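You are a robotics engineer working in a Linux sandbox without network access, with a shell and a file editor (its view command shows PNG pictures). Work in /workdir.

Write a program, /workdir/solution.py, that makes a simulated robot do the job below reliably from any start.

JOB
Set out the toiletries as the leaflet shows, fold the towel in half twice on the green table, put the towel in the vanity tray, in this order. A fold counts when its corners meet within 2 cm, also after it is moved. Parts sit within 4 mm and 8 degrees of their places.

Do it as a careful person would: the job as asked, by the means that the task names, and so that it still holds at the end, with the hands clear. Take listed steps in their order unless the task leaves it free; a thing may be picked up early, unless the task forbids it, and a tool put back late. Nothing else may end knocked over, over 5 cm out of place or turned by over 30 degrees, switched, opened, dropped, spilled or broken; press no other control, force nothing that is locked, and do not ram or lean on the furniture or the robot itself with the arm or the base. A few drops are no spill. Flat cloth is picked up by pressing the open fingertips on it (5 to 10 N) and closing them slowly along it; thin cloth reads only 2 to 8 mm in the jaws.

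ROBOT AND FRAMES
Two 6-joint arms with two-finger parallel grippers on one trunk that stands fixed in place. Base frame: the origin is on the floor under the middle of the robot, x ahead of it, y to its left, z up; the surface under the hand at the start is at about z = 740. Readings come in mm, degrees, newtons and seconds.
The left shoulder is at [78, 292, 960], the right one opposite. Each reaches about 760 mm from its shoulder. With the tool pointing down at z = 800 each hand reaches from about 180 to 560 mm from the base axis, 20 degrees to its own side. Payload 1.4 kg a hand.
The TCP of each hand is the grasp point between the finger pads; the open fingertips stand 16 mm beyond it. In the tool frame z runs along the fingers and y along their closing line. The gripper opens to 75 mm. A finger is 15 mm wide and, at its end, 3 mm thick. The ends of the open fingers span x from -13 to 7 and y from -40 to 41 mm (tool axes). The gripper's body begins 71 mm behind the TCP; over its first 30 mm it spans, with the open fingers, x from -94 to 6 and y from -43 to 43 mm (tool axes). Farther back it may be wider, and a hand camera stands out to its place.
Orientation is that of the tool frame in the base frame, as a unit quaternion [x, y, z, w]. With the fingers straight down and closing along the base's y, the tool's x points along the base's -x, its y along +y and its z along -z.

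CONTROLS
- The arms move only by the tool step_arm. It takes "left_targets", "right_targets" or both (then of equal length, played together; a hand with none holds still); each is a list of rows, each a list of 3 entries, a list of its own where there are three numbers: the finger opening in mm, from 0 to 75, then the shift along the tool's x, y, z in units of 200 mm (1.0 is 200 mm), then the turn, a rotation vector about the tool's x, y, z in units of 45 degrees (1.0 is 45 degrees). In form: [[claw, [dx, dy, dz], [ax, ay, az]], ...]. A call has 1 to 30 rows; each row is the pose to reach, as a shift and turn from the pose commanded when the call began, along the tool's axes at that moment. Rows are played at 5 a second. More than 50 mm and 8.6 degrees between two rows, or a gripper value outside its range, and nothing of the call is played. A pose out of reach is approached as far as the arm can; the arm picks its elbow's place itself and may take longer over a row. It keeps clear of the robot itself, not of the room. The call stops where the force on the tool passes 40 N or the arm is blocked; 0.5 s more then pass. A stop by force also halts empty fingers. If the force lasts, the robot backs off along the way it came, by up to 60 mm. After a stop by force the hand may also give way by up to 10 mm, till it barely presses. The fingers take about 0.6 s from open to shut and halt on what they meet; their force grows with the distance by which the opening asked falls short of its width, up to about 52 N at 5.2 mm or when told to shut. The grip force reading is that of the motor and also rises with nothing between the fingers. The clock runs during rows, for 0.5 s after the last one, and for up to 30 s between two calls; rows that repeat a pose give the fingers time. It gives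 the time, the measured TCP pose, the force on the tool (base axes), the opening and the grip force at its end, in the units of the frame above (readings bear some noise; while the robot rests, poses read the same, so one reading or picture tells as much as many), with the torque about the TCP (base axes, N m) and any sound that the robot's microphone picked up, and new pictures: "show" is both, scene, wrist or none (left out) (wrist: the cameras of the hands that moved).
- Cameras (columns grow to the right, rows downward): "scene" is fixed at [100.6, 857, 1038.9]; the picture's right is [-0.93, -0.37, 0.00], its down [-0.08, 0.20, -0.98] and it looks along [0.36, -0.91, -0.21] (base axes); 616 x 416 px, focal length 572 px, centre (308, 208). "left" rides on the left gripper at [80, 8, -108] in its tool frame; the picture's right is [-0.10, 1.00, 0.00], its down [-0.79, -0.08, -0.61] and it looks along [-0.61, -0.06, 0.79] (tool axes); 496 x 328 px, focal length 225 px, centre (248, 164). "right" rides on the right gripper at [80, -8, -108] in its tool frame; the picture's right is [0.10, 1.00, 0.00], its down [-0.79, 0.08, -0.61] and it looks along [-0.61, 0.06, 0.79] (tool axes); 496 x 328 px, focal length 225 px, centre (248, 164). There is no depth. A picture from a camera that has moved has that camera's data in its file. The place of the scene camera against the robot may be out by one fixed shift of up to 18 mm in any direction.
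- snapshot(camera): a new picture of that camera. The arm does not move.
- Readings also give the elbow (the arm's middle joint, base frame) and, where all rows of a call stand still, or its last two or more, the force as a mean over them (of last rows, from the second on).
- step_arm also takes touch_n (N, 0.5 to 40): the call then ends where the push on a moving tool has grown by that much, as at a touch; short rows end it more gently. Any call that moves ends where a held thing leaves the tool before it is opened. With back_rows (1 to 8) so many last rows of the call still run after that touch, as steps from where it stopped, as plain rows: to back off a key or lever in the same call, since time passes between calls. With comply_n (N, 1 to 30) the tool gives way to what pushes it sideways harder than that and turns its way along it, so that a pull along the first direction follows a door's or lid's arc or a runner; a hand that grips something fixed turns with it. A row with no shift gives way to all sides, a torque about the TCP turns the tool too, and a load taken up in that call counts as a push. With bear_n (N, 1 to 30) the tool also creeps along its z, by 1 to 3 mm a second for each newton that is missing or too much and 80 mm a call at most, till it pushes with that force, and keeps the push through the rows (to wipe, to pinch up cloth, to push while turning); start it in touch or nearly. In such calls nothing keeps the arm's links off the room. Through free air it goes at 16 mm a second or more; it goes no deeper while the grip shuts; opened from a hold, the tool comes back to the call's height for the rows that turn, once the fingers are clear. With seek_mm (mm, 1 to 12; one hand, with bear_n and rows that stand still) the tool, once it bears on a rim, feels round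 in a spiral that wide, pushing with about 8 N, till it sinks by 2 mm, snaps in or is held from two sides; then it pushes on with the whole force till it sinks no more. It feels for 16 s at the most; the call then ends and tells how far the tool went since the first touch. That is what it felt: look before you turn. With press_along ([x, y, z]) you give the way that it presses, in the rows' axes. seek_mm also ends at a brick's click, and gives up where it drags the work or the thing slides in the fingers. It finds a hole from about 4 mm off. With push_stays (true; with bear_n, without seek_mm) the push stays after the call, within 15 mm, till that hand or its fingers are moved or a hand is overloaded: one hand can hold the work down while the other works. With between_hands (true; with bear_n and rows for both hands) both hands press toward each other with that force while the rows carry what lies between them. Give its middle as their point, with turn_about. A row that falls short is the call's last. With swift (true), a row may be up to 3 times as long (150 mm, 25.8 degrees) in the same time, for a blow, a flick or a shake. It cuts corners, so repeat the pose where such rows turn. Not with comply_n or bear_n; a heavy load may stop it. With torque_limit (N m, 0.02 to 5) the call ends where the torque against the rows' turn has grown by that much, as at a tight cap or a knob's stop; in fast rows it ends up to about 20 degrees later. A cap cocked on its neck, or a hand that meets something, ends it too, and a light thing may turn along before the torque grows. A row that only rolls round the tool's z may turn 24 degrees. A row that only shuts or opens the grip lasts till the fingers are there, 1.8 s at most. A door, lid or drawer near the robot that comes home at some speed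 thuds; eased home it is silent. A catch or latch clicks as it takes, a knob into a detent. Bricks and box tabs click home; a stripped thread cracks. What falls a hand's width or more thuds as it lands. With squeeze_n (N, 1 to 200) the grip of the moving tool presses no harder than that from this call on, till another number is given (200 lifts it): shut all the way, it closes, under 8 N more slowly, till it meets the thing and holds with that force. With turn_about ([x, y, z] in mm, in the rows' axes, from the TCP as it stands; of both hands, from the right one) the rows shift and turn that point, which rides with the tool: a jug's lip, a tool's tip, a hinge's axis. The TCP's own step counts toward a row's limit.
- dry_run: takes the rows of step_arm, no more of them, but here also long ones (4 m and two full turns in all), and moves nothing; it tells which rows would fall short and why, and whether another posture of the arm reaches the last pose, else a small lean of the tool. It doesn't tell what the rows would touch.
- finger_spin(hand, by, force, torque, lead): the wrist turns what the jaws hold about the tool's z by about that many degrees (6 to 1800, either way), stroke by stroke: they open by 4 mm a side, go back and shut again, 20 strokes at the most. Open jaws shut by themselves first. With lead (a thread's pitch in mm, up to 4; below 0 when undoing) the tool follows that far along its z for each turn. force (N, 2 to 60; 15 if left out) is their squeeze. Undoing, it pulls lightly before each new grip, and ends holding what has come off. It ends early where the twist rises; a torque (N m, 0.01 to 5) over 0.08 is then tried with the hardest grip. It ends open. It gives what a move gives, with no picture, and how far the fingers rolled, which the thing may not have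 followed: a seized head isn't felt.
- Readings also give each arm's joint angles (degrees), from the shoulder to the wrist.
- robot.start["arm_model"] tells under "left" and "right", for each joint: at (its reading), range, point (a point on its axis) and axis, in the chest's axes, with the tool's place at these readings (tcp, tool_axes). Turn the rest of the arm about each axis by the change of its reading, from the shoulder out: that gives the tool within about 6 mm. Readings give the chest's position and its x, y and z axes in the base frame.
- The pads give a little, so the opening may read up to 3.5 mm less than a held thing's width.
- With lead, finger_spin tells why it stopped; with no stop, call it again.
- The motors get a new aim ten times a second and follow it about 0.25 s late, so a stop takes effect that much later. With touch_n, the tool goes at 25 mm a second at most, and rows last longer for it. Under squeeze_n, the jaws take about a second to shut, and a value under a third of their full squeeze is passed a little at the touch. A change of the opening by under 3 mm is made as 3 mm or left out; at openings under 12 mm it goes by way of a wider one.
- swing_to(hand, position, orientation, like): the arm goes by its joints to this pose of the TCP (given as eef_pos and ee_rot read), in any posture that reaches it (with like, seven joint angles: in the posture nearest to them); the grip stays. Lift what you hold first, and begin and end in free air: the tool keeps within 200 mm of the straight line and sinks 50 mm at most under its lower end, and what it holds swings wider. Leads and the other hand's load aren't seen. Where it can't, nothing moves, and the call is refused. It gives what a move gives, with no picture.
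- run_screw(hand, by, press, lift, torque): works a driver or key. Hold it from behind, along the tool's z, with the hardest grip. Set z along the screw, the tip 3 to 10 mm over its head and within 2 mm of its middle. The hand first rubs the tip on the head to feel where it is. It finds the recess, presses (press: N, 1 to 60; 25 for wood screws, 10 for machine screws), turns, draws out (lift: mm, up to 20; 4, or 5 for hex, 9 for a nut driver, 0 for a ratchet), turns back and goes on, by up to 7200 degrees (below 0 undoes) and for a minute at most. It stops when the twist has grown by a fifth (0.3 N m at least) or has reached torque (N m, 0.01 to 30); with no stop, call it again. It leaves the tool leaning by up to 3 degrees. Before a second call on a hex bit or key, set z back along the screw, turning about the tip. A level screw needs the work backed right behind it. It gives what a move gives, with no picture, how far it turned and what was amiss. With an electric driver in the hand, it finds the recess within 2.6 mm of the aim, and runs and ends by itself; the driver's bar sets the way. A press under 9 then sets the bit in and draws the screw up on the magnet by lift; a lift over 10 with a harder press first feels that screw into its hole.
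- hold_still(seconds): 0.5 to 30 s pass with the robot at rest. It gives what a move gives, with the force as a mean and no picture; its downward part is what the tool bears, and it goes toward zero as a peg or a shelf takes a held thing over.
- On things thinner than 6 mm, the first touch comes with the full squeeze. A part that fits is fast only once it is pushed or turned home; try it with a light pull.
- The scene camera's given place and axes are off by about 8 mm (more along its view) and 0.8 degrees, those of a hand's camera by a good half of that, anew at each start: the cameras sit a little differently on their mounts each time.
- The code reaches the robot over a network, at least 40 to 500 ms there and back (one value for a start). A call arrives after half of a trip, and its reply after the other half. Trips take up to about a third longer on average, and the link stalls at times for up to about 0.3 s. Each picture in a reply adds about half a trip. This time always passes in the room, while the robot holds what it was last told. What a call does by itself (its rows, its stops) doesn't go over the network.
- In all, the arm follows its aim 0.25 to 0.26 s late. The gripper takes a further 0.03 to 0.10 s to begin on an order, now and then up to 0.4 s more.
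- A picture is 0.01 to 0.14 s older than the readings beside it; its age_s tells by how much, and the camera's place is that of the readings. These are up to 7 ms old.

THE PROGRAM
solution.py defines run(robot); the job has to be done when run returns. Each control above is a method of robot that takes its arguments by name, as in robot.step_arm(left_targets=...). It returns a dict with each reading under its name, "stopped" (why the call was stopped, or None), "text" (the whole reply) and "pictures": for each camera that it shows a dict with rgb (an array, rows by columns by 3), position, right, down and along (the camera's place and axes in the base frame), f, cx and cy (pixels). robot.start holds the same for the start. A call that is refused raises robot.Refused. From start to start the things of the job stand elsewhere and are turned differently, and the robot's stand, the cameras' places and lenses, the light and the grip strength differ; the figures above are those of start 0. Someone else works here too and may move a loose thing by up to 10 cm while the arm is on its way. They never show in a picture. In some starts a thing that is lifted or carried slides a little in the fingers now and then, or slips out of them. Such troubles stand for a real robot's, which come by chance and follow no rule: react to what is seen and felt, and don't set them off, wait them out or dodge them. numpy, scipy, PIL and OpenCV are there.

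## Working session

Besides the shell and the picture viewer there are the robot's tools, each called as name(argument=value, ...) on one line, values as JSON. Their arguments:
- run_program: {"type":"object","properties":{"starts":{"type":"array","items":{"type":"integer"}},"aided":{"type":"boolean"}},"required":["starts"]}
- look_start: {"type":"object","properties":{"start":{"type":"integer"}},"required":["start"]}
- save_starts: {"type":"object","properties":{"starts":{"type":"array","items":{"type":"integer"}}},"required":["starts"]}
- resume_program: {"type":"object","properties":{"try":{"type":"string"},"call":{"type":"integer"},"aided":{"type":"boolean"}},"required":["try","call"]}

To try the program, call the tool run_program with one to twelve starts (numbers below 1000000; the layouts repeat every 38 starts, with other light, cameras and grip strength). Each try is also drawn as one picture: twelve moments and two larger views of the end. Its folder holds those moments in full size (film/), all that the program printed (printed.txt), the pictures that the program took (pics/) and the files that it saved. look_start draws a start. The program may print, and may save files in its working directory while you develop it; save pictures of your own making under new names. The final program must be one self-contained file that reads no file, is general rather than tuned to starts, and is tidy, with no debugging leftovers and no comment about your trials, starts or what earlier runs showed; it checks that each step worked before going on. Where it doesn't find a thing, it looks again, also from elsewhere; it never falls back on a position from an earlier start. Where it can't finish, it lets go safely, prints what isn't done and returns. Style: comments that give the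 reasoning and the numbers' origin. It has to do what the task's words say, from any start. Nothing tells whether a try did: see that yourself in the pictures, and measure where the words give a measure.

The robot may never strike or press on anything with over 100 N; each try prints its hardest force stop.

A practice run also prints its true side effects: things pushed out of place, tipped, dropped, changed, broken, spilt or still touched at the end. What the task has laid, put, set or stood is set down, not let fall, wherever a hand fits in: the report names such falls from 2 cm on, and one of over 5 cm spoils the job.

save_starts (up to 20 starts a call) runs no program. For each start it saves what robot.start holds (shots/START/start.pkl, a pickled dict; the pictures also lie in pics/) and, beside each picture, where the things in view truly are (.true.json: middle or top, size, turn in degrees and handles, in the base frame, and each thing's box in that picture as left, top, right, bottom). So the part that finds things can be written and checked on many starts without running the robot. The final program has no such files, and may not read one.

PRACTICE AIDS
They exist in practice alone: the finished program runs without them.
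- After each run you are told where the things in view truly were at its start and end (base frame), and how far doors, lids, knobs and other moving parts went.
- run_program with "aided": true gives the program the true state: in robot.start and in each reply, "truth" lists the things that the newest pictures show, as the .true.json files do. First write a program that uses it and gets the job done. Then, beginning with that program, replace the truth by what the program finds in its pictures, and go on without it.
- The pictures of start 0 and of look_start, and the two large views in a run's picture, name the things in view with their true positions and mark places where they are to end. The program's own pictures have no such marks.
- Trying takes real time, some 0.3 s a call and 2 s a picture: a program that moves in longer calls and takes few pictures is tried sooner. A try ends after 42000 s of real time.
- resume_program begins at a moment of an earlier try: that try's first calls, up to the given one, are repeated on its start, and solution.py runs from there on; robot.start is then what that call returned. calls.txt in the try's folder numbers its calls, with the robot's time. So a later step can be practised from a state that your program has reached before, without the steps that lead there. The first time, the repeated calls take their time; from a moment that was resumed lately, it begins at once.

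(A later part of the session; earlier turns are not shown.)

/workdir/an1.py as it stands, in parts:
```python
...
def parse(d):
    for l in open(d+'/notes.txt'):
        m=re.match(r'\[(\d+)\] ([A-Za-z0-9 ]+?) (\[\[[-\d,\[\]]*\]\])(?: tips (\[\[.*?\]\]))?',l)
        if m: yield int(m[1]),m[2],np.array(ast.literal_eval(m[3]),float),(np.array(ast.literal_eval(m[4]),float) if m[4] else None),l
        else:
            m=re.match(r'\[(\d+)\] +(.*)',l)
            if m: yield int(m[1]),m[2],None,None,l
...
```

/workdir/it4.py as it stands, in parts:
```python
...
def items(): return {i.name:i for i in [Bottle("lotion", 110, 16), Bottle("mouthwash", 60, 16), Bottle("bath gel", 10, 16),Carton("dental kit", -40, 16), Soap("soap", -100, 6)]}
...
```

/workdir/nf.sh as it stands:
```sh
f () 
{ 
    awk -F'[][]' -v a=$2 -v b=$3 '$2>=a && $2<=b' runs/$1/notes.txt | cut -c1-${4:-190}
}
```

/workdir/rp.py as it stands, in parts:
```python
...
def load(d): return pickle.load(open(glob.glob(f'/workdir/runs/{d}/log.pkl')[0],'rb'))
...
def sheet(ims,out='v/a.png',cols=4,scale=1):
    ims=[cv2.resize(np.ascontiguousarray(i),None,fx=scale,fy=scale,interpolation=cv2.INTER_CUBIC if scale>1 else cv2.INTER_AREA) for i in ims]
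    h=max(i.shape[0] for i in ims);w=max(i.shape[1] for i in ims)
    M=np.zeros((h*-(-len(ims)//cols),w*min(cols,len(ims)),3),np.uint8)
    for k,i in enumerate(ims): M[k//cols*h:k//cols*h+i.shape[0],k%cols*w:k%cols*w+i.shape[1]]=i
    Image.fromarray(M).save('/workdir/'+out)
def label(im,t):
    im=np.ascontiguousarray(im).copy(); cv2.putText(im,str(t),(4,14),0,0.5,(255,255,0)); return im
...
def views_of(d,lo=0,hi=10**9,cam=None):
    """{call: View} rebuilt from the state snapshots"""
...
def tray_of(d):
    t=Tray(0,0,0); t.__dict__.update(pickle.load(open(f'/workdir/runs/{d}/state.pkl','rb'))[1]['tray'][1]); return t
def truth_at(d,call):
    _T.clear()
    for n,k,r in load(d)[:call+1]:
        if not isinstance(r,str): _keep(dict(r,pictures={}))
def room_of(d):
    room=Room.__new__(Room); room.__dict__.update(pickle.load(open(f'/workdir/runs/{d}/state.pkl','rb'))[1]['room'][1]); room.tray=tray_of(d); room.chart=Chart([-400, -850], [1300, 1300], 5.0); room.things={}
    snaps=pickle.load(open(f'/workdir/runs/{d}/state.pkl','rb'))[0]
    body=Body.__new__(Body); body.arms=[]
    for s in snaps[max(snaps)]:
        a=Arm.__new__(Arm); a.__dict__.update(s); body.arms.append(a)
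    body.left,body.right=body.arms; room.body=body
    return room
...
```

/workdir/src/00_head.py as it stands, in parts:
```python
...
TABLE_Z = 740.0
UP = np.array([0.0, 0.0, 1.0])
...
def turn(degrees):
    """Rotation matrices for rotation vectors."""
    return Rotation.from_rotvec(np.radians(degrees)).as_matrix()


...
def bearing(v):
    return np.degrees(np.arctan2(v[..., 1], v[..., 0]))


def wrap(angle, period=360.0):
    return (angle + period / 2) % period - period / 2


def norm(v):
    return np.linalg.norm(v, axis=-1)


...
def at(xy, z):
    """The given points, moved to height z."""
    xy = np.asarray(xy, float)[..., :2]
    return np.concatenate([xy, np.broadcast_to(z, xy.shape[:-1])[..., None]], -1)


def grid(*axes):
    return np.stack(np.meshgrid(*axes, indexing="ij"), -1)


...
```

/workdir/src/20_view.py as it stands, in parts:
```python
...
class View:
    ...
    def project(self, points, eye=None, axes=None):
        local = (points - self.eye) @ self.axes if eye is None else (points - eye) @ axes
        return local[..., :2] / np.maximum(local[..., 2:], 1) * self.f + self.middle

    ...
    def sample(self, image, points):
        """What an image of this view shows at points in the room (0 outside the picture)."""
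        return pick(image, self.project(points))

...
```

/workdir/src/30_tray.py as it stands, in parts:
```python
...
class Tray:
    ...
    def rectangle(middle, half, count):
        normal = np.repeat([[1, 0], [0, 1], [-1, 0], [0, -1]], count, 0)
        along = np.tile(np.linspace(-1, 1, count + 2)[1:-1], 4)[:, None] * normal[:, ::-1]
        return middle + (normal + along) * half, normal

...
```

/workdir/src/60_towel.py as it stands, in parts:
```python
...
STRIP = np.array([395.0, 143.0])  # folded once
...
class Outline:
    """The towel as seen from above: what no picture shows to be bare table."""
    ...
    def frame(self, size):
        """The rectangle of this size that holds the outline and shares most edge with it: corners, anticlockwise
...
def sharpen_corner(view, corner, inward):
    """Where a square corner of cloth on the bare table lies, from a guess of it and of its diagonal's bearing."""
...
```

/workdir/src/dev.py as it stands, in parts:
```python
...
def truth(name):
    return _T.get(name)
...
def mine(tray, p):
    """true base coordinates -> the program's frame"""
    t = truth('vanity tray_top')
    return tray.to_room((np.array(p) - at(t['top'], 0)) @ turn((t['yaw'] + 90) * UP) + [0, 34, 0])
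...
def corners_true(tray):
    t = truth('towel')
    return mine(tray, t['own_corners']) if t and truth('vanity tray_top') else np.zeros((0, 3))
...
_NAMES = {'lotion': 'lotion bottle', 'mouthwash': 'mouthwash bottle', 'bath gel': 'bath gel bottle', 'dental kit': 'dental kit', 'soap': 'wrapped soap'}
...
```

```bash
cd /workdir && cat src/50_items.py
```

```text
# ---------------------------------------------------------------- seeing the toiletries

# Colours as (View.red, View.blue). A pixel belongs to the nearest.
PALETTE = [("table", 0.0, 0.0), ("towel", 0.28, 0.0), ("grey", 0.17, 0.14), ("wood", 0.47, -0.28),
           ("lotion", 0.46, 0.12), ("lotion", 0.6, -0.05), ("mouthwash", -0.25, 0.3), ("bath gel", 0.65, -0.42),
           ("dental kit", -0.17, -0.12), ("soap", 0.3, -0.18)]
SURE = 0.3  # the least score of a true match


def colour_mask(view, name):
    distances = [np.hypot(view.red - red, view.blue - blue) for _, red, blue in PALETTE]
    mask = view.free & np.array([entry[0] == name for entry in PALETTE])[np.argmin(distances, 0)]
    if name == "bath gel":  # this cap is redder than wood of like brightness, and in a shadow less blue
        brightness = np.log(0.01 + view.light / np.median(np.r_[80, view.light[view.table()]]))
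        mask &= (view.red + 0.1 * brightness > 0.635) | (view.blue < -0.6)
    return mask


class Item:
    """One of the toiletries. Its own frame has the origin in the middle of its foot, with z up."""

    round, yaws, falls = True, [0], []  # the turns in which it is sought, standing and fallen over
    leeway = 9.0  # seen upright this near to its seat, it can only be in the well

    def __init__(self, name, seat):
        self.name, self.seat = name, seat
        self.height, self.radius = 2 * self.half[2], self.half[0] if self.round else norm(self.half[:2])
        self.foot, self.axes, self.hunch = None, np.eye(3), None

    def edges(self, eye):
        """Points on the edges that show from `eye` (own frame), and the edges' directions there."""
        out = heading(np.arange(0, 360, 12.0))
        points, ways = [], []
        for z, radius in self.rings:
            shows = (out @ eye > radius) | (self.height - 2 < z < eye[2]) | (eye[2] < z < 2)
            points.append(at(radius * out[shows], z))
            ways.append(np.cross(UP, out[shows]))
        for low, high, radius in self.walls:
            spread = np.degrees(np.arccos(min(1, radius / norm(eye[:2]))))
            for side in heading(bearing(eye) + np.array([-spread, spread])):
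                heights = np.arange(low + 2, high, 3 / max(norm(unit(eye)[:2]), 0.05))
                points.append(radius * side + np.outer(heights, UP))
                ways.append(np.outer(1 + 0 * heights, UP))
        return np.concatenate(points), np.concatenate(ways)

    def width(self, grasp):
        return 2 * (self.half[0] if self.round else np.abs(grasp[:, 1]) @ self.half)

    def balls(self, foot, axes):
        heights = np.linspace(10, self.height - 10, int(self.height // 15))
        return np.c_[foot + np.outer(heights, axes[:, 2]), [self.radius + 1.5] * len(heights)]

    def fit(self, views, foot, axes, doubt, rounds=9, by_colour=0.7):
        """Lay the item's edges on those in the views, from a guess that may be off by `doubt`: three shifts and
        three turns, or rows of such that go together. Each round draws poses about the best of the round before.
        Returns a score, the foot and the axes."""
        masks = [colour_mask(view, self.name) for view in views]
        middle, random = self.height / 2 * UP, np.random.default_rng(0)
        doubt = np.diag(doubt) if np.ndim(doubt) == 1 else np.array(doubt)
        mean, spread = np.zeros(len(doubt)), np.eye(len(doubt))
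        for _ in range(rounds):
            draws = np.r_[[mean], random.multivariate_normal(mean, spread, 160)]
            R = turn(draws @ doubt[:, 3:]) @ axes
            p = foot + axes @ middle + draws @ doubt[:, :3] - R @ middle
            edge, edge_count, colour, colour_count = 0, 10, 0, 1
            for view, mask in zip(views, masks):
                points, ways = self.edges((view.eye - p[0]) @ R[0])
                pixels = view.project(p[:, None] + points @ R.transpose(0, 2, 1))
                across = unit(view.project(p[0] + (points + ways) @ R[0].T) - pixels[0])[:, ::-1] * [1, -1]
                across *= np.clip(0.7 * pixels.std(0).mean(), 1, 4)
                shows = np.minimum(pick(view.free, pixels[0] + 2 * across), pick(view.free, pixels[0] - 2 * across)) > 0.9
                one, other = (cv2.remap(view.rgb, (pixels + side * across).astype(np.float32), None, cv2.INTER_LINEAR,
                                        borderMode=cv2.BORDER_REPLICATE) for side in (-1, 1))
                contrast = norm(one - other) / (norm(one + other) / 2 + 25)
                edge, edge_count = edge + (contrast / (contrast + 0.2)) @ shows, edge_count + shows.sum()
                spots = view.project(p[:, None] + self.coloured @ R.transpose(0, 2, 1))
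                colour, colour_count = colour + pick(mask, spots).sum(1), colour_count + pick(view.free, spots[0]).sum()
            score = edge / edge_count * (1 - by_colour * (1 - colour / colour_count))
            best = draws[np.argsort(score * (1 - 0.003 * (draws ** 2).sum(1)))[-16:]]
            mean, spread = best.mean(0), 0.15 * spread + (best - mean).T @ (best - mean) / len(best)
        self.parts = edge[0] / edge_count, colour[0] / colour_count  #dbg
        return score[0], p[0], R[0]

    def showing(self, views, foot, axes):
        """The views that would show the item in this pose, nearest first."""
        views = [view for view in views if view.sample(view.free, foot + self.coloured @ axes.T).min() > 0.9]
        return sorted(views, key=lambda view: norm(view.eye - foot))

    def candidates(self, room, views, points):
        """The few places on the table from which these points (offsets) best cover the item's colour."""
        cells = at(room.chart.cells, TABLE_Z)
        level = cells + points[:, 2].max() * UP
        votes = sum(view.sample(colour_mask(view, self.name), level) for view in views)
        votes = ndimage.gaussian_filter(votes / (1 + sum(view.sample(view.free, level) for view in views)), 0.7)
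        votes = np.mean([room.chart.read(votes, cells + point) for point in points], 0) * (room.table > 0)
        peaks = (votes == ndimage.maximum_filter(votes, 7)) & (votes > max(0.15, 0.6 * votes.max()))
        return cells[peaks][np.argsort(-votes[peaks])[:5]]

    def find(self, room, views, sure=1.35 * SURE):
        """Search the views for the item, standing or else lying. True if it shows."""
        standing = [turn(yaw * UP) for yaw in self.yaws]
        lying = [turn(yaw * UP) @ turn(fall) for yaw in range(0, 360, 30) for fall in self.falls]
        self.hunch = None
        for attitudes in (standing, lying):
            found = []
            for axes in attitudes:
                lift = np.abs(axes[2, :2]) @ self.half[:2] * UP
                for place in self.candidates(room, views, self.coloured @ axes.T + lift):
                    foot = at(place, room.tray.ground(place)) + lift
                    near = self.showing(views, foot, axes)[:3]
                    self.hunch = place if self.hunch is None else self.hunch
                    if len(near) > 1:
                        found.append((*self.fit(near, foot, axes, [4, 4, 4, 3, 3, 15], 6), near))
            found = [result for result in found if result[1][2] > TABLE_Z - 10]
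            if found:
                _, foot, axes, near = max(found, key=lambda result: result[0])
                score, foot, axes = self.fit(near, foot, axes, [2, 2, 3, 3, 3, 5])
                note("find", self.name, "%.2f" % score, np.array(self.parts), foot, axes[:, 2], np.sort([f[0] for f in found])[::-1][:7])  #dbg
                if score > sure and self.rest(room.tray, near, foot, axes):
                    return True
                self.hunch = at(foot, TABLE_Z) if score > 0.8 * SURE else self.hunch
        return False

    def rest(self, tray, views, foot, axes):
        """Take over a pose, refined in the knowledge that a thing which nearly rests flat on the ground does so."""
        middle, up = foot + self.half[2] * axes[:, 2], np.abs(axes[2]).argmax()
        ground = tray.ground(middle)
        if abs(axes[2, up]) > 0.97 and abs(middle[2] - self.half[up] - ground) < (12 if ground <= TRAY_FLOOR else 7):
            axes = align(axes[:, up] * np.sign(axes[2, up]), UP) @ axes
            foot = at(middle, ground + self.half[up]) - self.half[2] * axes[:, 2]
        score, foot, axes = self.fit(views, foot, axes, [5, 5, 0.3, 0, 0, 4], 11, by_colour=0.45)
        note("rest", self.name, "%.2f" % score, np.array(self.parts), foot, "off truth", off_truth(tray, self, foot, axes))  #dbg
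        if score > SURE:
            self.foot, self.axes = foot, axes
        return score > SURE


class Bottle(Item):
    half, hold = np.array([15.0, 15.0, 39.0]), 50.0
    falls = [[0, 90, 0]]
    rings = [(0, 15), (20, 15), (51, 15), (56.5, 15), (62.5, 11.3), (77.5, 11.4)]  # foot, label, shoulder, cap
    walls = [(0, 56, 15), (62, 78, 11.3)]
    coloured = grid([-6, 6], [-6, 6], [65, 74]).reshape(-1, 3)


class Soap(Item):
    half, hold = np.array([23.0, 23.0, 10.0]), 15.0
    leeway = 3.5  # its well is shallow, so it may rest on the rim close by
    rings = [(1, 23), (19, 23), (20.3, 12.3)]  # foot, top, label
    walls = [(0, 20, 23)]
    coloured = at(17.5 * heading(np.arange(0, 360, 36)), 20)


class Carton(Item):
    half, hold = np.array([11.0, 17.0, 45.0]), 58.0
    round, yaws, falls = False, [0, 45, 90, 135], [[0, 90, 0], [90, 0, 0]]
    coloured = grid([-6, 6], [-12, 12], [50, 85]).reshape(-1, 3)

    def edges(self, eye):
        points, ways = [], []
        for way, one, other in (np.roll(np.eye(3), i, 0) for i in range(3)):
            for faces in ([one, other], [one, -other], [-one, other], [-one, -other]):
                middle = self.half * (UP + sum(faces))
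                if (faces @ (eye - middle)).max() > 0:
                    count = int(self.half @ way / 1.5 * norm(np.cross(way, unit(eye - middle)))) + 1
                    points.append(middle + np.outer(np.linspace(-0.9, 0.9, count), way * self.half))
                    ways.append([way] * count)
        return np.concatenate(points), np.concatenate(ways)
```

```bash
cd /workdir && python3 - <<'E'
from rp import *
d='042_start26'
V=views_of(d,0,130); truth_at(d,130); tr=tray_of(d)
c=mine(tr,truth('bath gel bottle')['centre']); print(c)
ims=[]
for k,v in V.items():
    u=v.project(c+20*UP)
    if v.sample(v.free,c+30*UP)>0.9 and norm(v.eye-c)<430:
        ims.append(label(cv2.resize(cv2.getRectSubPix(v.raw,(110,110),tuple(u)),None,fx=2,fy=2),'%d %d'%(k,norm(v.eye-c))))
sheet(ims[:12],cols=6)
import json
for f in sorted(glob.glob('shots/*/'),key=lambda s:int(s.split('/')[1])):
    T={}
    for j in glob.glob(f+'**/*.true.json',recursive=True):
        J=json.load(open(j)); J=J if isinstance(J,list) else J.get('things',J)
        for t in J: T[t['name']]=t
    if 'towel' not in T: continue
    C=np.r_[T['towel']['own_corners'],T['towel']['corners']]
    hull=cv2.convexHull(C[:,:2].astype(np.float32))
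    ds=[(round(-cv2.pointPolygonTest(hull,tuple(T[n]['centre'][:2]),True)),n) for n in _NAMES.values() if n in T] if False else [(round(-cv2.pointPolygonTest(hull,tuple(T[n]['centre'][:2]),True)),n) for n in ('lotion bottle','mouthwash bottle','bath gel bottle','dental kit','wrapped soap') if n in T]
    if min(ds)[0]<30: print(f,min(ds),C[:4,2])
E
```

```text
[414.83  27.14 779.  ]
shots/0/ (-4, 'mouthwash bottle') [743. 744. 744. 743.]
shots/2/ (7, 'mouthwash bottle') [743. 744. 743. 743.]
shots/9/ (17, 'mouthwash bottle') [743. 743. 784. 743.]
shots/26/ (-22, 'bath gel bottle') [743. 743. 799. 743.]
shots/38/ (-4, 'mouthwash bottle') [743. 744. 744. 743.]
```

View /workdir/v/a.png

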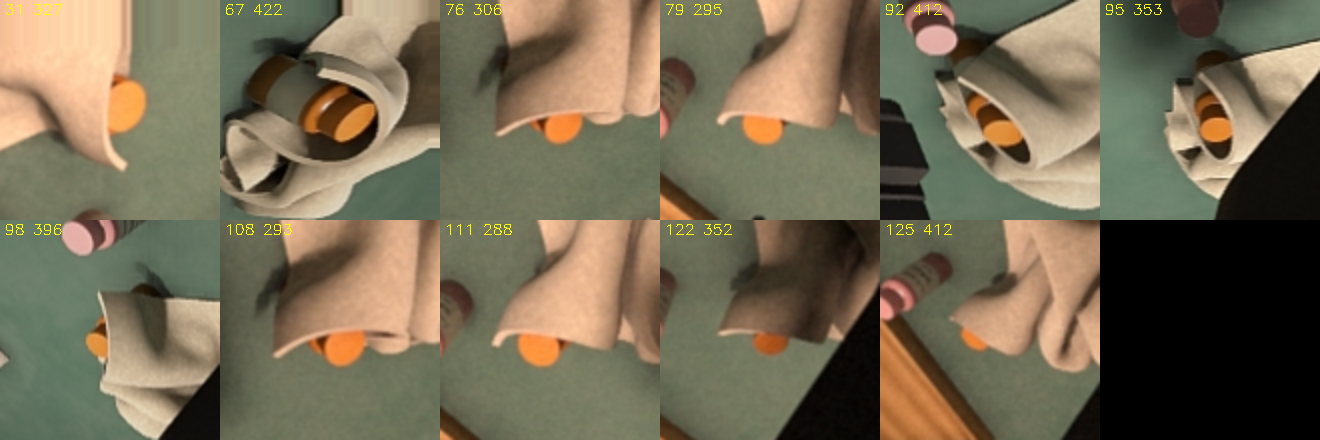

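```bash
cd /workdir && python3 - <<'E'
from rp import *
from an1 import parse
ims=[]
for d in sorted(glob.glob('runs/04[12]_*')):
    for k,tag,P,T,l in parse(d):
        if tag=='FOLD2':
            V=views_of(d[5:],k+1,k+6); kk=min(V); v=V[kk]; print(d[5:],l.strip()[:80])
            ims.append(label(cv2.resize(v.raw[30:170,150:350],None,fx=1.5,fy=1.5),d[5:]))
        if tag.startswith('packet') and not '764' in l: print('    ',l.strip()[-22:],end='')
sheet(ims,cols=5)
E
```

```text
041_start12 [381] FOLD2 [[-5,204,3],[5,5,18],[7,12,12],[1,3,6]]   D [14]
     00 [217.4 148.    0. ]     00 [218.  151.8   0. ]041_start15 [434] FOLD2 [[-12,194,3],[-2,-8,19],[-4,5,11],[2,0,6]]   D [13]
     00 [215.1 147.6   0. ]     50 [215.1 147.9   0. ]041_start18 [479] FOLD2 [[26,217,3],[4,-6,20],[1,6,16],[-4,6,4]]   D [13]
     00 [209.6 146.1   0. ]     00 [212.  146.6   0. ]041_start20 [405] FOLD2 [[21,216,3],[4,1,21],[9,14,12],[-8,1,4]]   D [21]
     00 [219.2 156.2   0. ]     00 [219.2 155.7   0. ]041_start22 [374] FOLD2 [[31,219,3],[0,5,19],[9,20,12],[-2,8,4]]   D [22]
     00 [219.2 151.4   0. ]     00 [220.  153.4   0. ]042_start24 [964] FOLD2 [[-18,191,3],[56,-21,27],[-18,9,19],[1,9,11]]   D [80]
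     50 [216.1 146.1   0. ]     00 [217.7 140.    0. ]042_start25 [897] FOLD2 [[-6,197,3],[3,1,18],[3,12,11],[1,5,5]]   D [12]
     00 [219.7 147.9   0. ]     50 [221.1 150.2   0. ]042_start32 [1069] FOLD2 [[-5,205,3],[-7,4,14],[3,13,14],[2,6,6]]   D [13]
     50 [216.4 148.8   0. ]     50 [218.4 150.5   0. ]042_start33 [1059] FOLD2 [[49,198,3],[1,12,27],[-31,18,0],[-32,1,0]]   D [36]
     50 [215.9 165.    0. ]     90.00 [216. 158.   0.]042_start36 [1136] FOLD2 [[95,251,3],[-2,-7,18],[-7,3,13],[1,5,7]]   D [12]
     00 [213.2 145.8   0. ]     00 [212.6 149.9   0. ]
```

View /workdir/v/a.png

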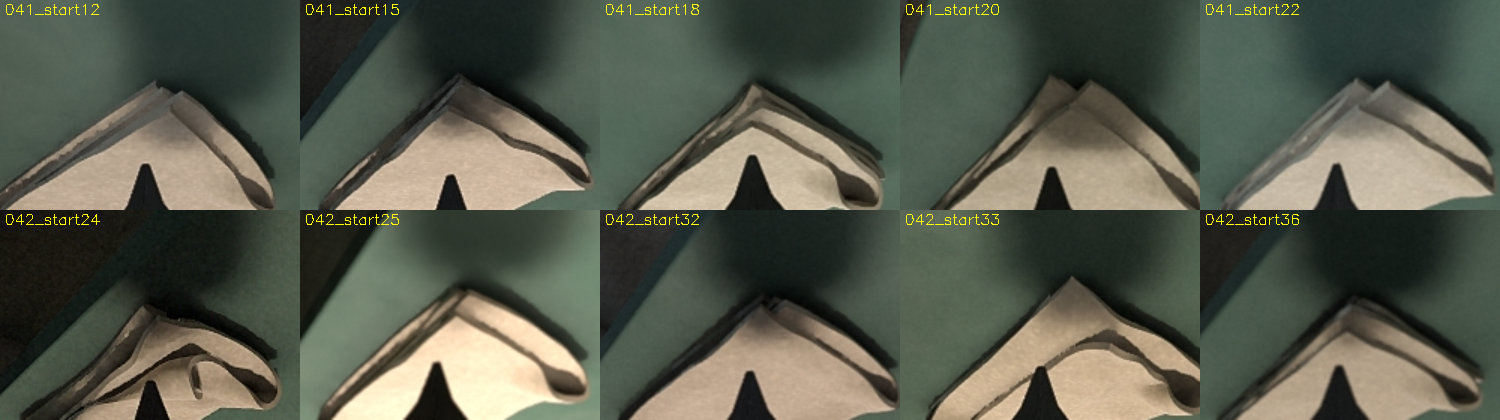

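```bash
cd /workdir && ls -d runs/*start34 runs/*start19 runs/*start72; source nf.sh; grep -E "site|shot|SPREAD|Fail|hanging|FOLD|hover" runs/024_start34/notes.txt | cut -c1-150; python3 - <<'E'
from rp import *
d='024_start34'
room=room_of(d)
im=np.zeros(room.bare.shape+(3,),np.uint8)
im[room.air>0]=(60,60,60); im[room.table>0]=(200,140,60); im[room.bare>0]=(60,150,90); im[room.stand>0]=(255,255,255)
px=lambda p:tuple(((np.array(p[:2])-room.chart.low)/5)[::-1].astype(int).tolist())
for a in room.body.arms:
    for r in (70,250,480,660): cv2.circle(im,px(a.base),r//5,(255,0,0) if a.name=='left' else (0,100,255),1)
cv2.rectangle(im,px([-100,-425]),px([163,425]),(255,255,0))
fs=sorted(glob.glob(f'runs/{d}/shot*.png'))
sheet([cv2.resize(im[::-1,::-1],None,fx=1.2,fy=1.2),np.array(Image.open(fs[0])),np.array(Image.open(fs[-1]))],cols=3)
E
```

```text
runs/008_start19
runs/013_start34
runs/015_start34
runs/016_start34
runs/016_start72
runs/017_start19
runs/017_start34
runs/020_start19
runs/021_start19
runs/022_start19
runs/022_start34
runs/023_start34
runs/024_start34
[297] site [146.7 386.2 740. ] 35.35 [-190.  390.  740.] 172.72
[306] shot 3 cover 0.33 [[201. 570. 743.] [311. 529. 743.] [281. 436. 745.] [102. 565. 743.]] 0.31
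[327] shot 5 cover 0.72 [[  16.  757.  743.] [ 164.  701.  748.] [  16.  501.  743.] [-171.  741.  743.]] 0.64
[348] shot 5 cover 0.83 [[180. 629. 743.] [373. 489. 752.] [225. 280. 743.] [ -8. 602. 743.]] 0.81
[369] shot 5 cover 0.86 [[245. 602. 743.] [416. 438. 755.] [230. 252. 743.] [ 54. 604. 743.]] 0.83
[390] shot 5 cover 0.99 [[280. 652. 743.] [462. 367. 743.] [213. 268. 743.] [ 78. 638. 743.]] 0.96
[411] shot 5 cover 1.03 [[255. 655. 743.] [459. 390. 744.] [209. 271. 743.] [ 33. 626. 743.]] 0.98
[432] shot 5 cover 0.90 [[254. 655. 743.] [463. 389. 744.] [216. 261. 743.] [ 36. 616. 743.]] 0.99
[453] shot 5 cover 1.02 [[353. 729. 743.] [520. 445. 744.] [257. 358. 743.] [139. 723. 743.]] 0.96
[474] shot 5 cover 0.98 [[348. 728. 743.] [451. 397. 744.] [179. 330. 743.] [108. 707. 743.]] 0.96
[495] shot 5 cover 1.01 [[364. 733. 743.] [462. 356. 744.] [195. 284. 743.] [107. 666. 743.]] 0.99
[516] shot 5 cover 1.03 [[315. 744. 743.] [455. 377. 744.] [193. 285. 743.] [ 58. 656. 743.]] 1.00
[516] SPREAD [[ 56.4 652.3 745. ] [198.  283.5 745. ]]
    taken = line(*corners_in(hold.hover(*line(*ends)), ends))
  File "solution.py", line 1571, in hover
    raise Failure("a part of the towel is out of reach")
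<run_path>.Failure: a part of the towel is out of reach
```

View /workdir/v/a.png

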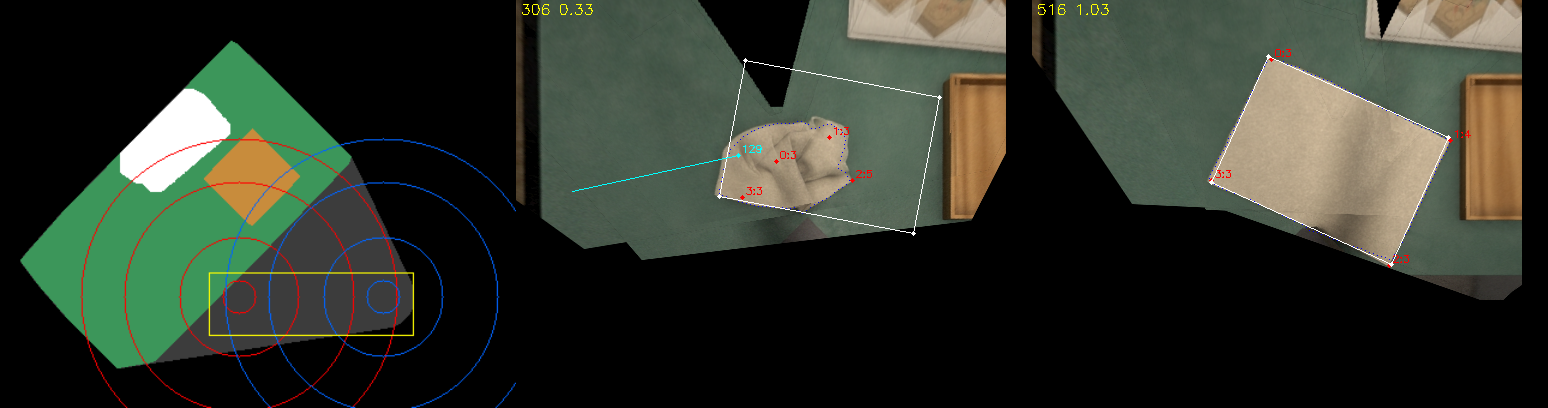

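```bash
cd /workdir && cat > rg0.py <<'E'
from rp import *
from an1 import parse
def inset(view, corner, inward, layers):
    depths, logs = np.arange(-4.0, 50), np.log(cv2.GaussianBlur(view.light, (0, 0), 0.8) + 10)
    leg = at(grid(np.arange(24, 52, 3), depths), 0.0)
    points = at(corner + np.array([leg, leg[..., [1, 0, 2]]]) @ turn((45 - inward) * UP), TABLE_Z + 6 * layers)
    l, free = view.sample(logs, points), view.sample(view.free, points) > 0.9
    l = ndimage.uniform_filter1d(l, 2, axis=1)
    step = ndimage.gaussian_filter1d(l, 1, order=1) - ndimage.gaussian_filter1d(l, 5, order=1)
    step *= ndimage.minimum_filter1d(free, 11)
    return [np.median(np.where(step > t, depths, 0).max(2), 1) for t in (0.015,0.025,0.04)]
for d in sorted(glob.glob('runs/%s_*'%sys.argv[1])):
    tr=None;last=None
    for k,tag,P,T,l in parse(d):
        if tag in('FOLD2','strip'):
            tr=tray_of(d[5:]); truth_at(d[5:],k); C=corners_true(tr)
            if tag=='strip':
                yaw=bearing(C[0]-C[1]); V=views_of(d[5:],k-4,k); jobs=[(V[min(V)],C[[0,3]],yaw-135,2),(V[max(V)],C[[1,2]],yaw-45,2)]
            else:
                V=views_of(d[5:],k+1,k+6); jobs=[(V[min(V)],C[[0,3,2,1]],yaw-135,4)]
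            for v,c,inw,n in jobs:
                try: cc=sharpen_corner(v,c.mean(0),inw)
                except Failure: print('nomatch'); continue
                own=(c-cc)@turn((inw-45)*UP)
                print(d[5:],n,'D %2d'%norm((c[:,None]-c)[...,:2]).max(),'low',own[0,:2].round(),'top',own[-1].round(),*inset(v,cc,inw,n))
E
python3 rg0.py '04[12]'
```

```text
041_start12 2 D  4 low [10.  8.] top [ 7. 10. 12.] [8. 0.] [7.5 0. ] [5.5 0. ]
041_start12 2 D 12 low [ 5. -0.] top [ 3. 11.  6.] [ 9.  24.5] [ 9.  21.5] [8. 3.]
041_start12 4 D 14 low [17.  9.] top [12. 15. 19.] [7. 9.] [6. 9.] [6. 8.]
041_start15 2 D  2 low [6. 1.] top [ 4.  3. 12.] [7. 0.] [7. 0.] [7. 0.]
041_start15 2 D 11 low [ 1. -2.] top [ 2. 10. 16.] [ 6.  23.5] [ 6. 22.] [6. 5.]
041_start15 4 D 13 low [4. 3.] top [12.  0. 20.] [1. 9.] [1. 9.] [1.  8.5]
041_start18 2 D  5 low [6. 4.] top [2. 1. 4.] [4.5 0.5] [4. 0.] [4. 0.]
041_start18 2 D  7 low [ 2. -1.] top [1. 6. 6.] [ 9.5 17.5] [9.5 0. ] [9.5 0. ]
041_start18 4 D 13 low [8. 4.] top [14.  8. 20.] [ 3. 14.] [ 3. 14.] [ 3. 14.]
041_start20 2 D  6 low [4. 8.] top [2. 2. 4.] [3. 0.] [3. 0.] [3. 0.]
041_start20 2 D  5 low [ 4. -0.] top [2. 5. 7.] [ 5. 24.] [5.  4.5] [4. 4.]
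041_start20 4 D 21 low [13.  9.] top [11. 13. 22.] [ 9.5 24. ] [9. 8.] [9. 8.]
041_start22 2 D  8 low [13.  8.] top [5. 6. 4.] [1.5 0. ] [1. 0.] [1. 0.]
041_start22 2 D  5 low [4. 1.] top [5. 6. 6.] [6.5 8. ] [6.5 5. ] [6.  4.5]
041_start22 4 D 21 low [21.  9.] top [16.  8. 20.] [ 3.5 10. ] [ 3.5 10. ] [ 1.5 10. ]
042_start24 2 D 10 low [ 8. 22.] top [-2. 23. 16.] [34.   5.5] [34.  0.] [33.5  0. ]
042_start24 2 D 25 low [23. -2.] top [ 6. 17. 20.] [27.5 29. ] [16. 26.] [15.5 20. ]
042_start24 4 D 79 low [ 6. 23.] top [30. 78. 28.] [22. 20.] [21.  17.5] [17.   5.5]
042_start25 2 D  5 low [13.  1.] top [ 8.  2. 10.] [5. 2.] [5. 2.] [4.  1.5]
042_start25 2 D 13 low [ 4. -0.] top [ 2. 13.  8.] [11.  27.5] [10.   6.5] [10.  5.]
042_start25 4 D 12 low [19.  3.] top [18.  6. 18.] [ 2. 12.] [ 2. 12.] [ 2. 12.]
042_start32 2 D  8 low [13.  5.] top [ 6.  8. 16.] [9. 1.] [8.5 1. ] [8. 1.]
042_start32 2 D 17 low [2. 3.] top [ 3. 20.  6.] [17.5 14. ] [17.  4.] [17.   3.5]
042_start32 4 D 13 low [13.  6.] top [ 9. -1. 14.] [0.  0.5] [0. 0.] [0. 0.]
042_start33 2 D 31 low [ 5. 32.] top [6. 1. 9.] [0. 0.] [0. 0.] [0. 0.]
042_start33 2 D 33 low [ 34. -12.] top [2. 0. 5.] [2.5 1.5] [2.5 1.5] [2.5 1.5]
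042_start33 4 D 35 low [21. 32.] top [ 9. 33. 27.] [27.  16.5] [26.  16.5] [26. 14.]
nomatch
nomatch
nomatch
```

```bash
cd /workdir && cat > rg1.py <<'E'
from rp import *
from an1 import parse
rows=[]
for d in sorted(glob.glob('runs/%s_*'%sys.argv[1])):
    k0=None; room=None
    for k,tag,P,T,l in parse(d):
        if tag=='FOLD1': k0,P0=k,P
        if tag.startswith('shot') and k0:
            room=room or room_of(d[5:]); truth_at(d[5:],k); C=corners_true(room.tray)
            o=Outline(room,list(views_of(d[5:],k0+1,k).values()),C.mean(0)); c=o.frame(STRIP)
            yaw=wrap(bearing(c[0]-c[1])-90,180); own=(o.points-o.middle)@turn(yaw*UP)
            w=[((np.abs(own[:,1]-y)<30).sum()*4/60) for y in (155,-155)]
            a=(P0[0]-P0[1])[:2]; a/=np.linalg.norm(a); R=np.array([[a[1],-a[0]],a])
            rows+=[((R@(P0[3]-P0[0])[:2])[0],w[0]),((R@(P0[2]-P0[1])[:2])[0],w[1])]; k0=None
print(' '.join('%d:%d'%r for r in sorted(rows)))
E
python3 rg1.py '04[12]'; sed -n '/^def calibrate/,$p' src/30_tray.py; sed -n '1,45p' src/30_tray.py; sed -n '/def release/,/def next_move/p' src/55_setout.py
```

```text
-46:164 -40:161 -38:159 -37:157 -31:151 -30:150 -30:125 -30:129 -27:149 -27:148 -26:151 -26:150 -25:133 -22:121 -22:123 -20:146 -18:120 -16:132 -13:137 -11:146 -10:137 -7:145 -6:145 -6:134 -6:127 -5:141 -5:139 -4:141 -3:141 -3:137 -3:138 -2:141 -2:140 -2:140 -1:138 -1:140 -1:140 -1:142 -1:140 -1:139 -1:136 -1:138 0:142 0:141 0:138 0:141 0:140 0:141 0:139 0:132 0:141 0:137 1:141 1:140 1:139 1:139 1:136 2:138 2:140 2:137 2:140 2:139 3:138 3:140 3:133 4:139 5:138 9:139
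def calibrate(body):
    """Find the tray and use it as the gauge for both arms. Returns it and the views taken."""
    views, first = [], None
    for arm in body.arms:
        body.anchor(arm)
    for left, right in ((25, 25), (0, 45), (50, 5), (-25, 20)):
        body.swing({body.left: PARKED + [left, 0, 0, 0, 0, 0], body.right: PARKED + [right, 0, 0, 0, 0, 0]})
        views += [body.look(arm) for arm in body.arms]
        first = max(filter(None, map(find_tray, views[-2:])), key=lambda fit: fit.wells, default=None)
        if first and first.wells > 35:
            break
    else:
        raise Failure("the vanity tray was not found")
    fits, tips = [first], {}
    tray = adjust(first.tray(), fits, tips)
    for arm in sorted(body.arms, key=lambda arm: arm is not first.view.arm):
        own = [view for view in views if view.arm is arm]
        for q in calibration_postures(own[0], tray, 7):
            body.swing({other: q if other is arm else PARKED for other in body.arms})
            own.append(body.look(arm))
            views.append(own[-1])
            fit = TrayFit(own[-1], tray)
            note("cal view", arm.name, q, fit.count, fit.wells, fit.good)  #dbg
            fit = fit if fit.good else find_tray(own[-1])
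            if fit and abs(wrap(fit.tray().yaw - tray.yaw)) < 30:
                fits.append(fit)
                tray = adjust(tray, fits, tips)
        if sum(fit.view.arm is arm for fit in fits) < 3:
            raise Failure("the %s camera could not measure the tray" % arm.name)
        tips[arm] = fingertip_pixels(own)
        tray = adjust(tray, fits, tips)
    for view in views:
        view.place()
    return tray, views


# ---------------------------------------------------------------- the tray

# The tray's own frame: origin on the floor under its middle, x along the row of wells from the soap's
# toward the bottles', y from that row toward the towel's compartment. Sizes as measured on the tray.
TRAY_HALF = np.array([138.0, 142.0])
TRAY_TOP = TABLE_Z + 24
TRAY_FLOOR = TABLE_Z + 6
BAY_MIDDLE, BAY_HALF = np.array([0.0, 34.0]), np.array([130.0, 100.0])
WELL_Y = -104.0
ROUND_WELLS = [(110.0, 16.4), (60.0, 16.4), (10.0, 16.4), (-100.0, 24.6)]  # x, radius
SQUARE_WELL_X, SQUARE_WELL_HALF = -40.0, np.array([12.3, 18.3])
SEATS = np.array([[x, WELL_Y, TRAY_TOP - depth] for x, depth in ((110, 16), (60, 16), (10, 16), (-40, 16), (-100, 6))])
BEVEL = 0.7  # rims are rounded, so their dark side shows this much wider


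class Tray:
    """Where the tray stands."""

    def __init__(self, x, y, yaw):
        self.origin, self.yaw, self.axes = np.array([x, y, 0.0]), yaw, turn(yaw * UP)
        self.filled = []  # seats that are taken

    def to_room(self, points):
        return np.asarray(points) @ self.axes.T + self.origin

    def to_own(self, points):
        return (points - self.origin) @ self.axes

    def ground(self, point):
        """The height on which a thing stands here."""
        own = self.to_own(point)[:2]
        for seat in SEATS:
            if norm(own - seat[:2]) < 8:
                return seat[2]
        if (np.abs(own - BAY_MIDDLE) < BAY_HALF).all():
            return TRAY_FLOOR
        return TRAY_TOP if (np.abs(own) < TRAY_HALF).all() else TABLE_Z


def tray_edges(eye, rough, filled):
    """Points on the tray's edges that show well from `eye` (tray frame), the level direction toward their
    brighter or wooden side, and whether they stand against the table. The light comes from above, so
    tops are bright and walls dark. Left out are walls seen nearly edge-on, which blur two edges, and
    whatever lies in the shade of a filled well."""
    points, sides, outer = [], [], []
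    def release(self, arm):
        p, R = arm.pose()
        self.body.move(arm, (p, R))  # takes off the pressure, which would push the freed hand down
        self.body.grip(arm, min(arm.opening + 18, OPEN), rows=2)
        self.body.move(arm, (at(p, max(p[2], TABLE_Z + 130)), R), speed=100)

    def next_move(self, item):
```

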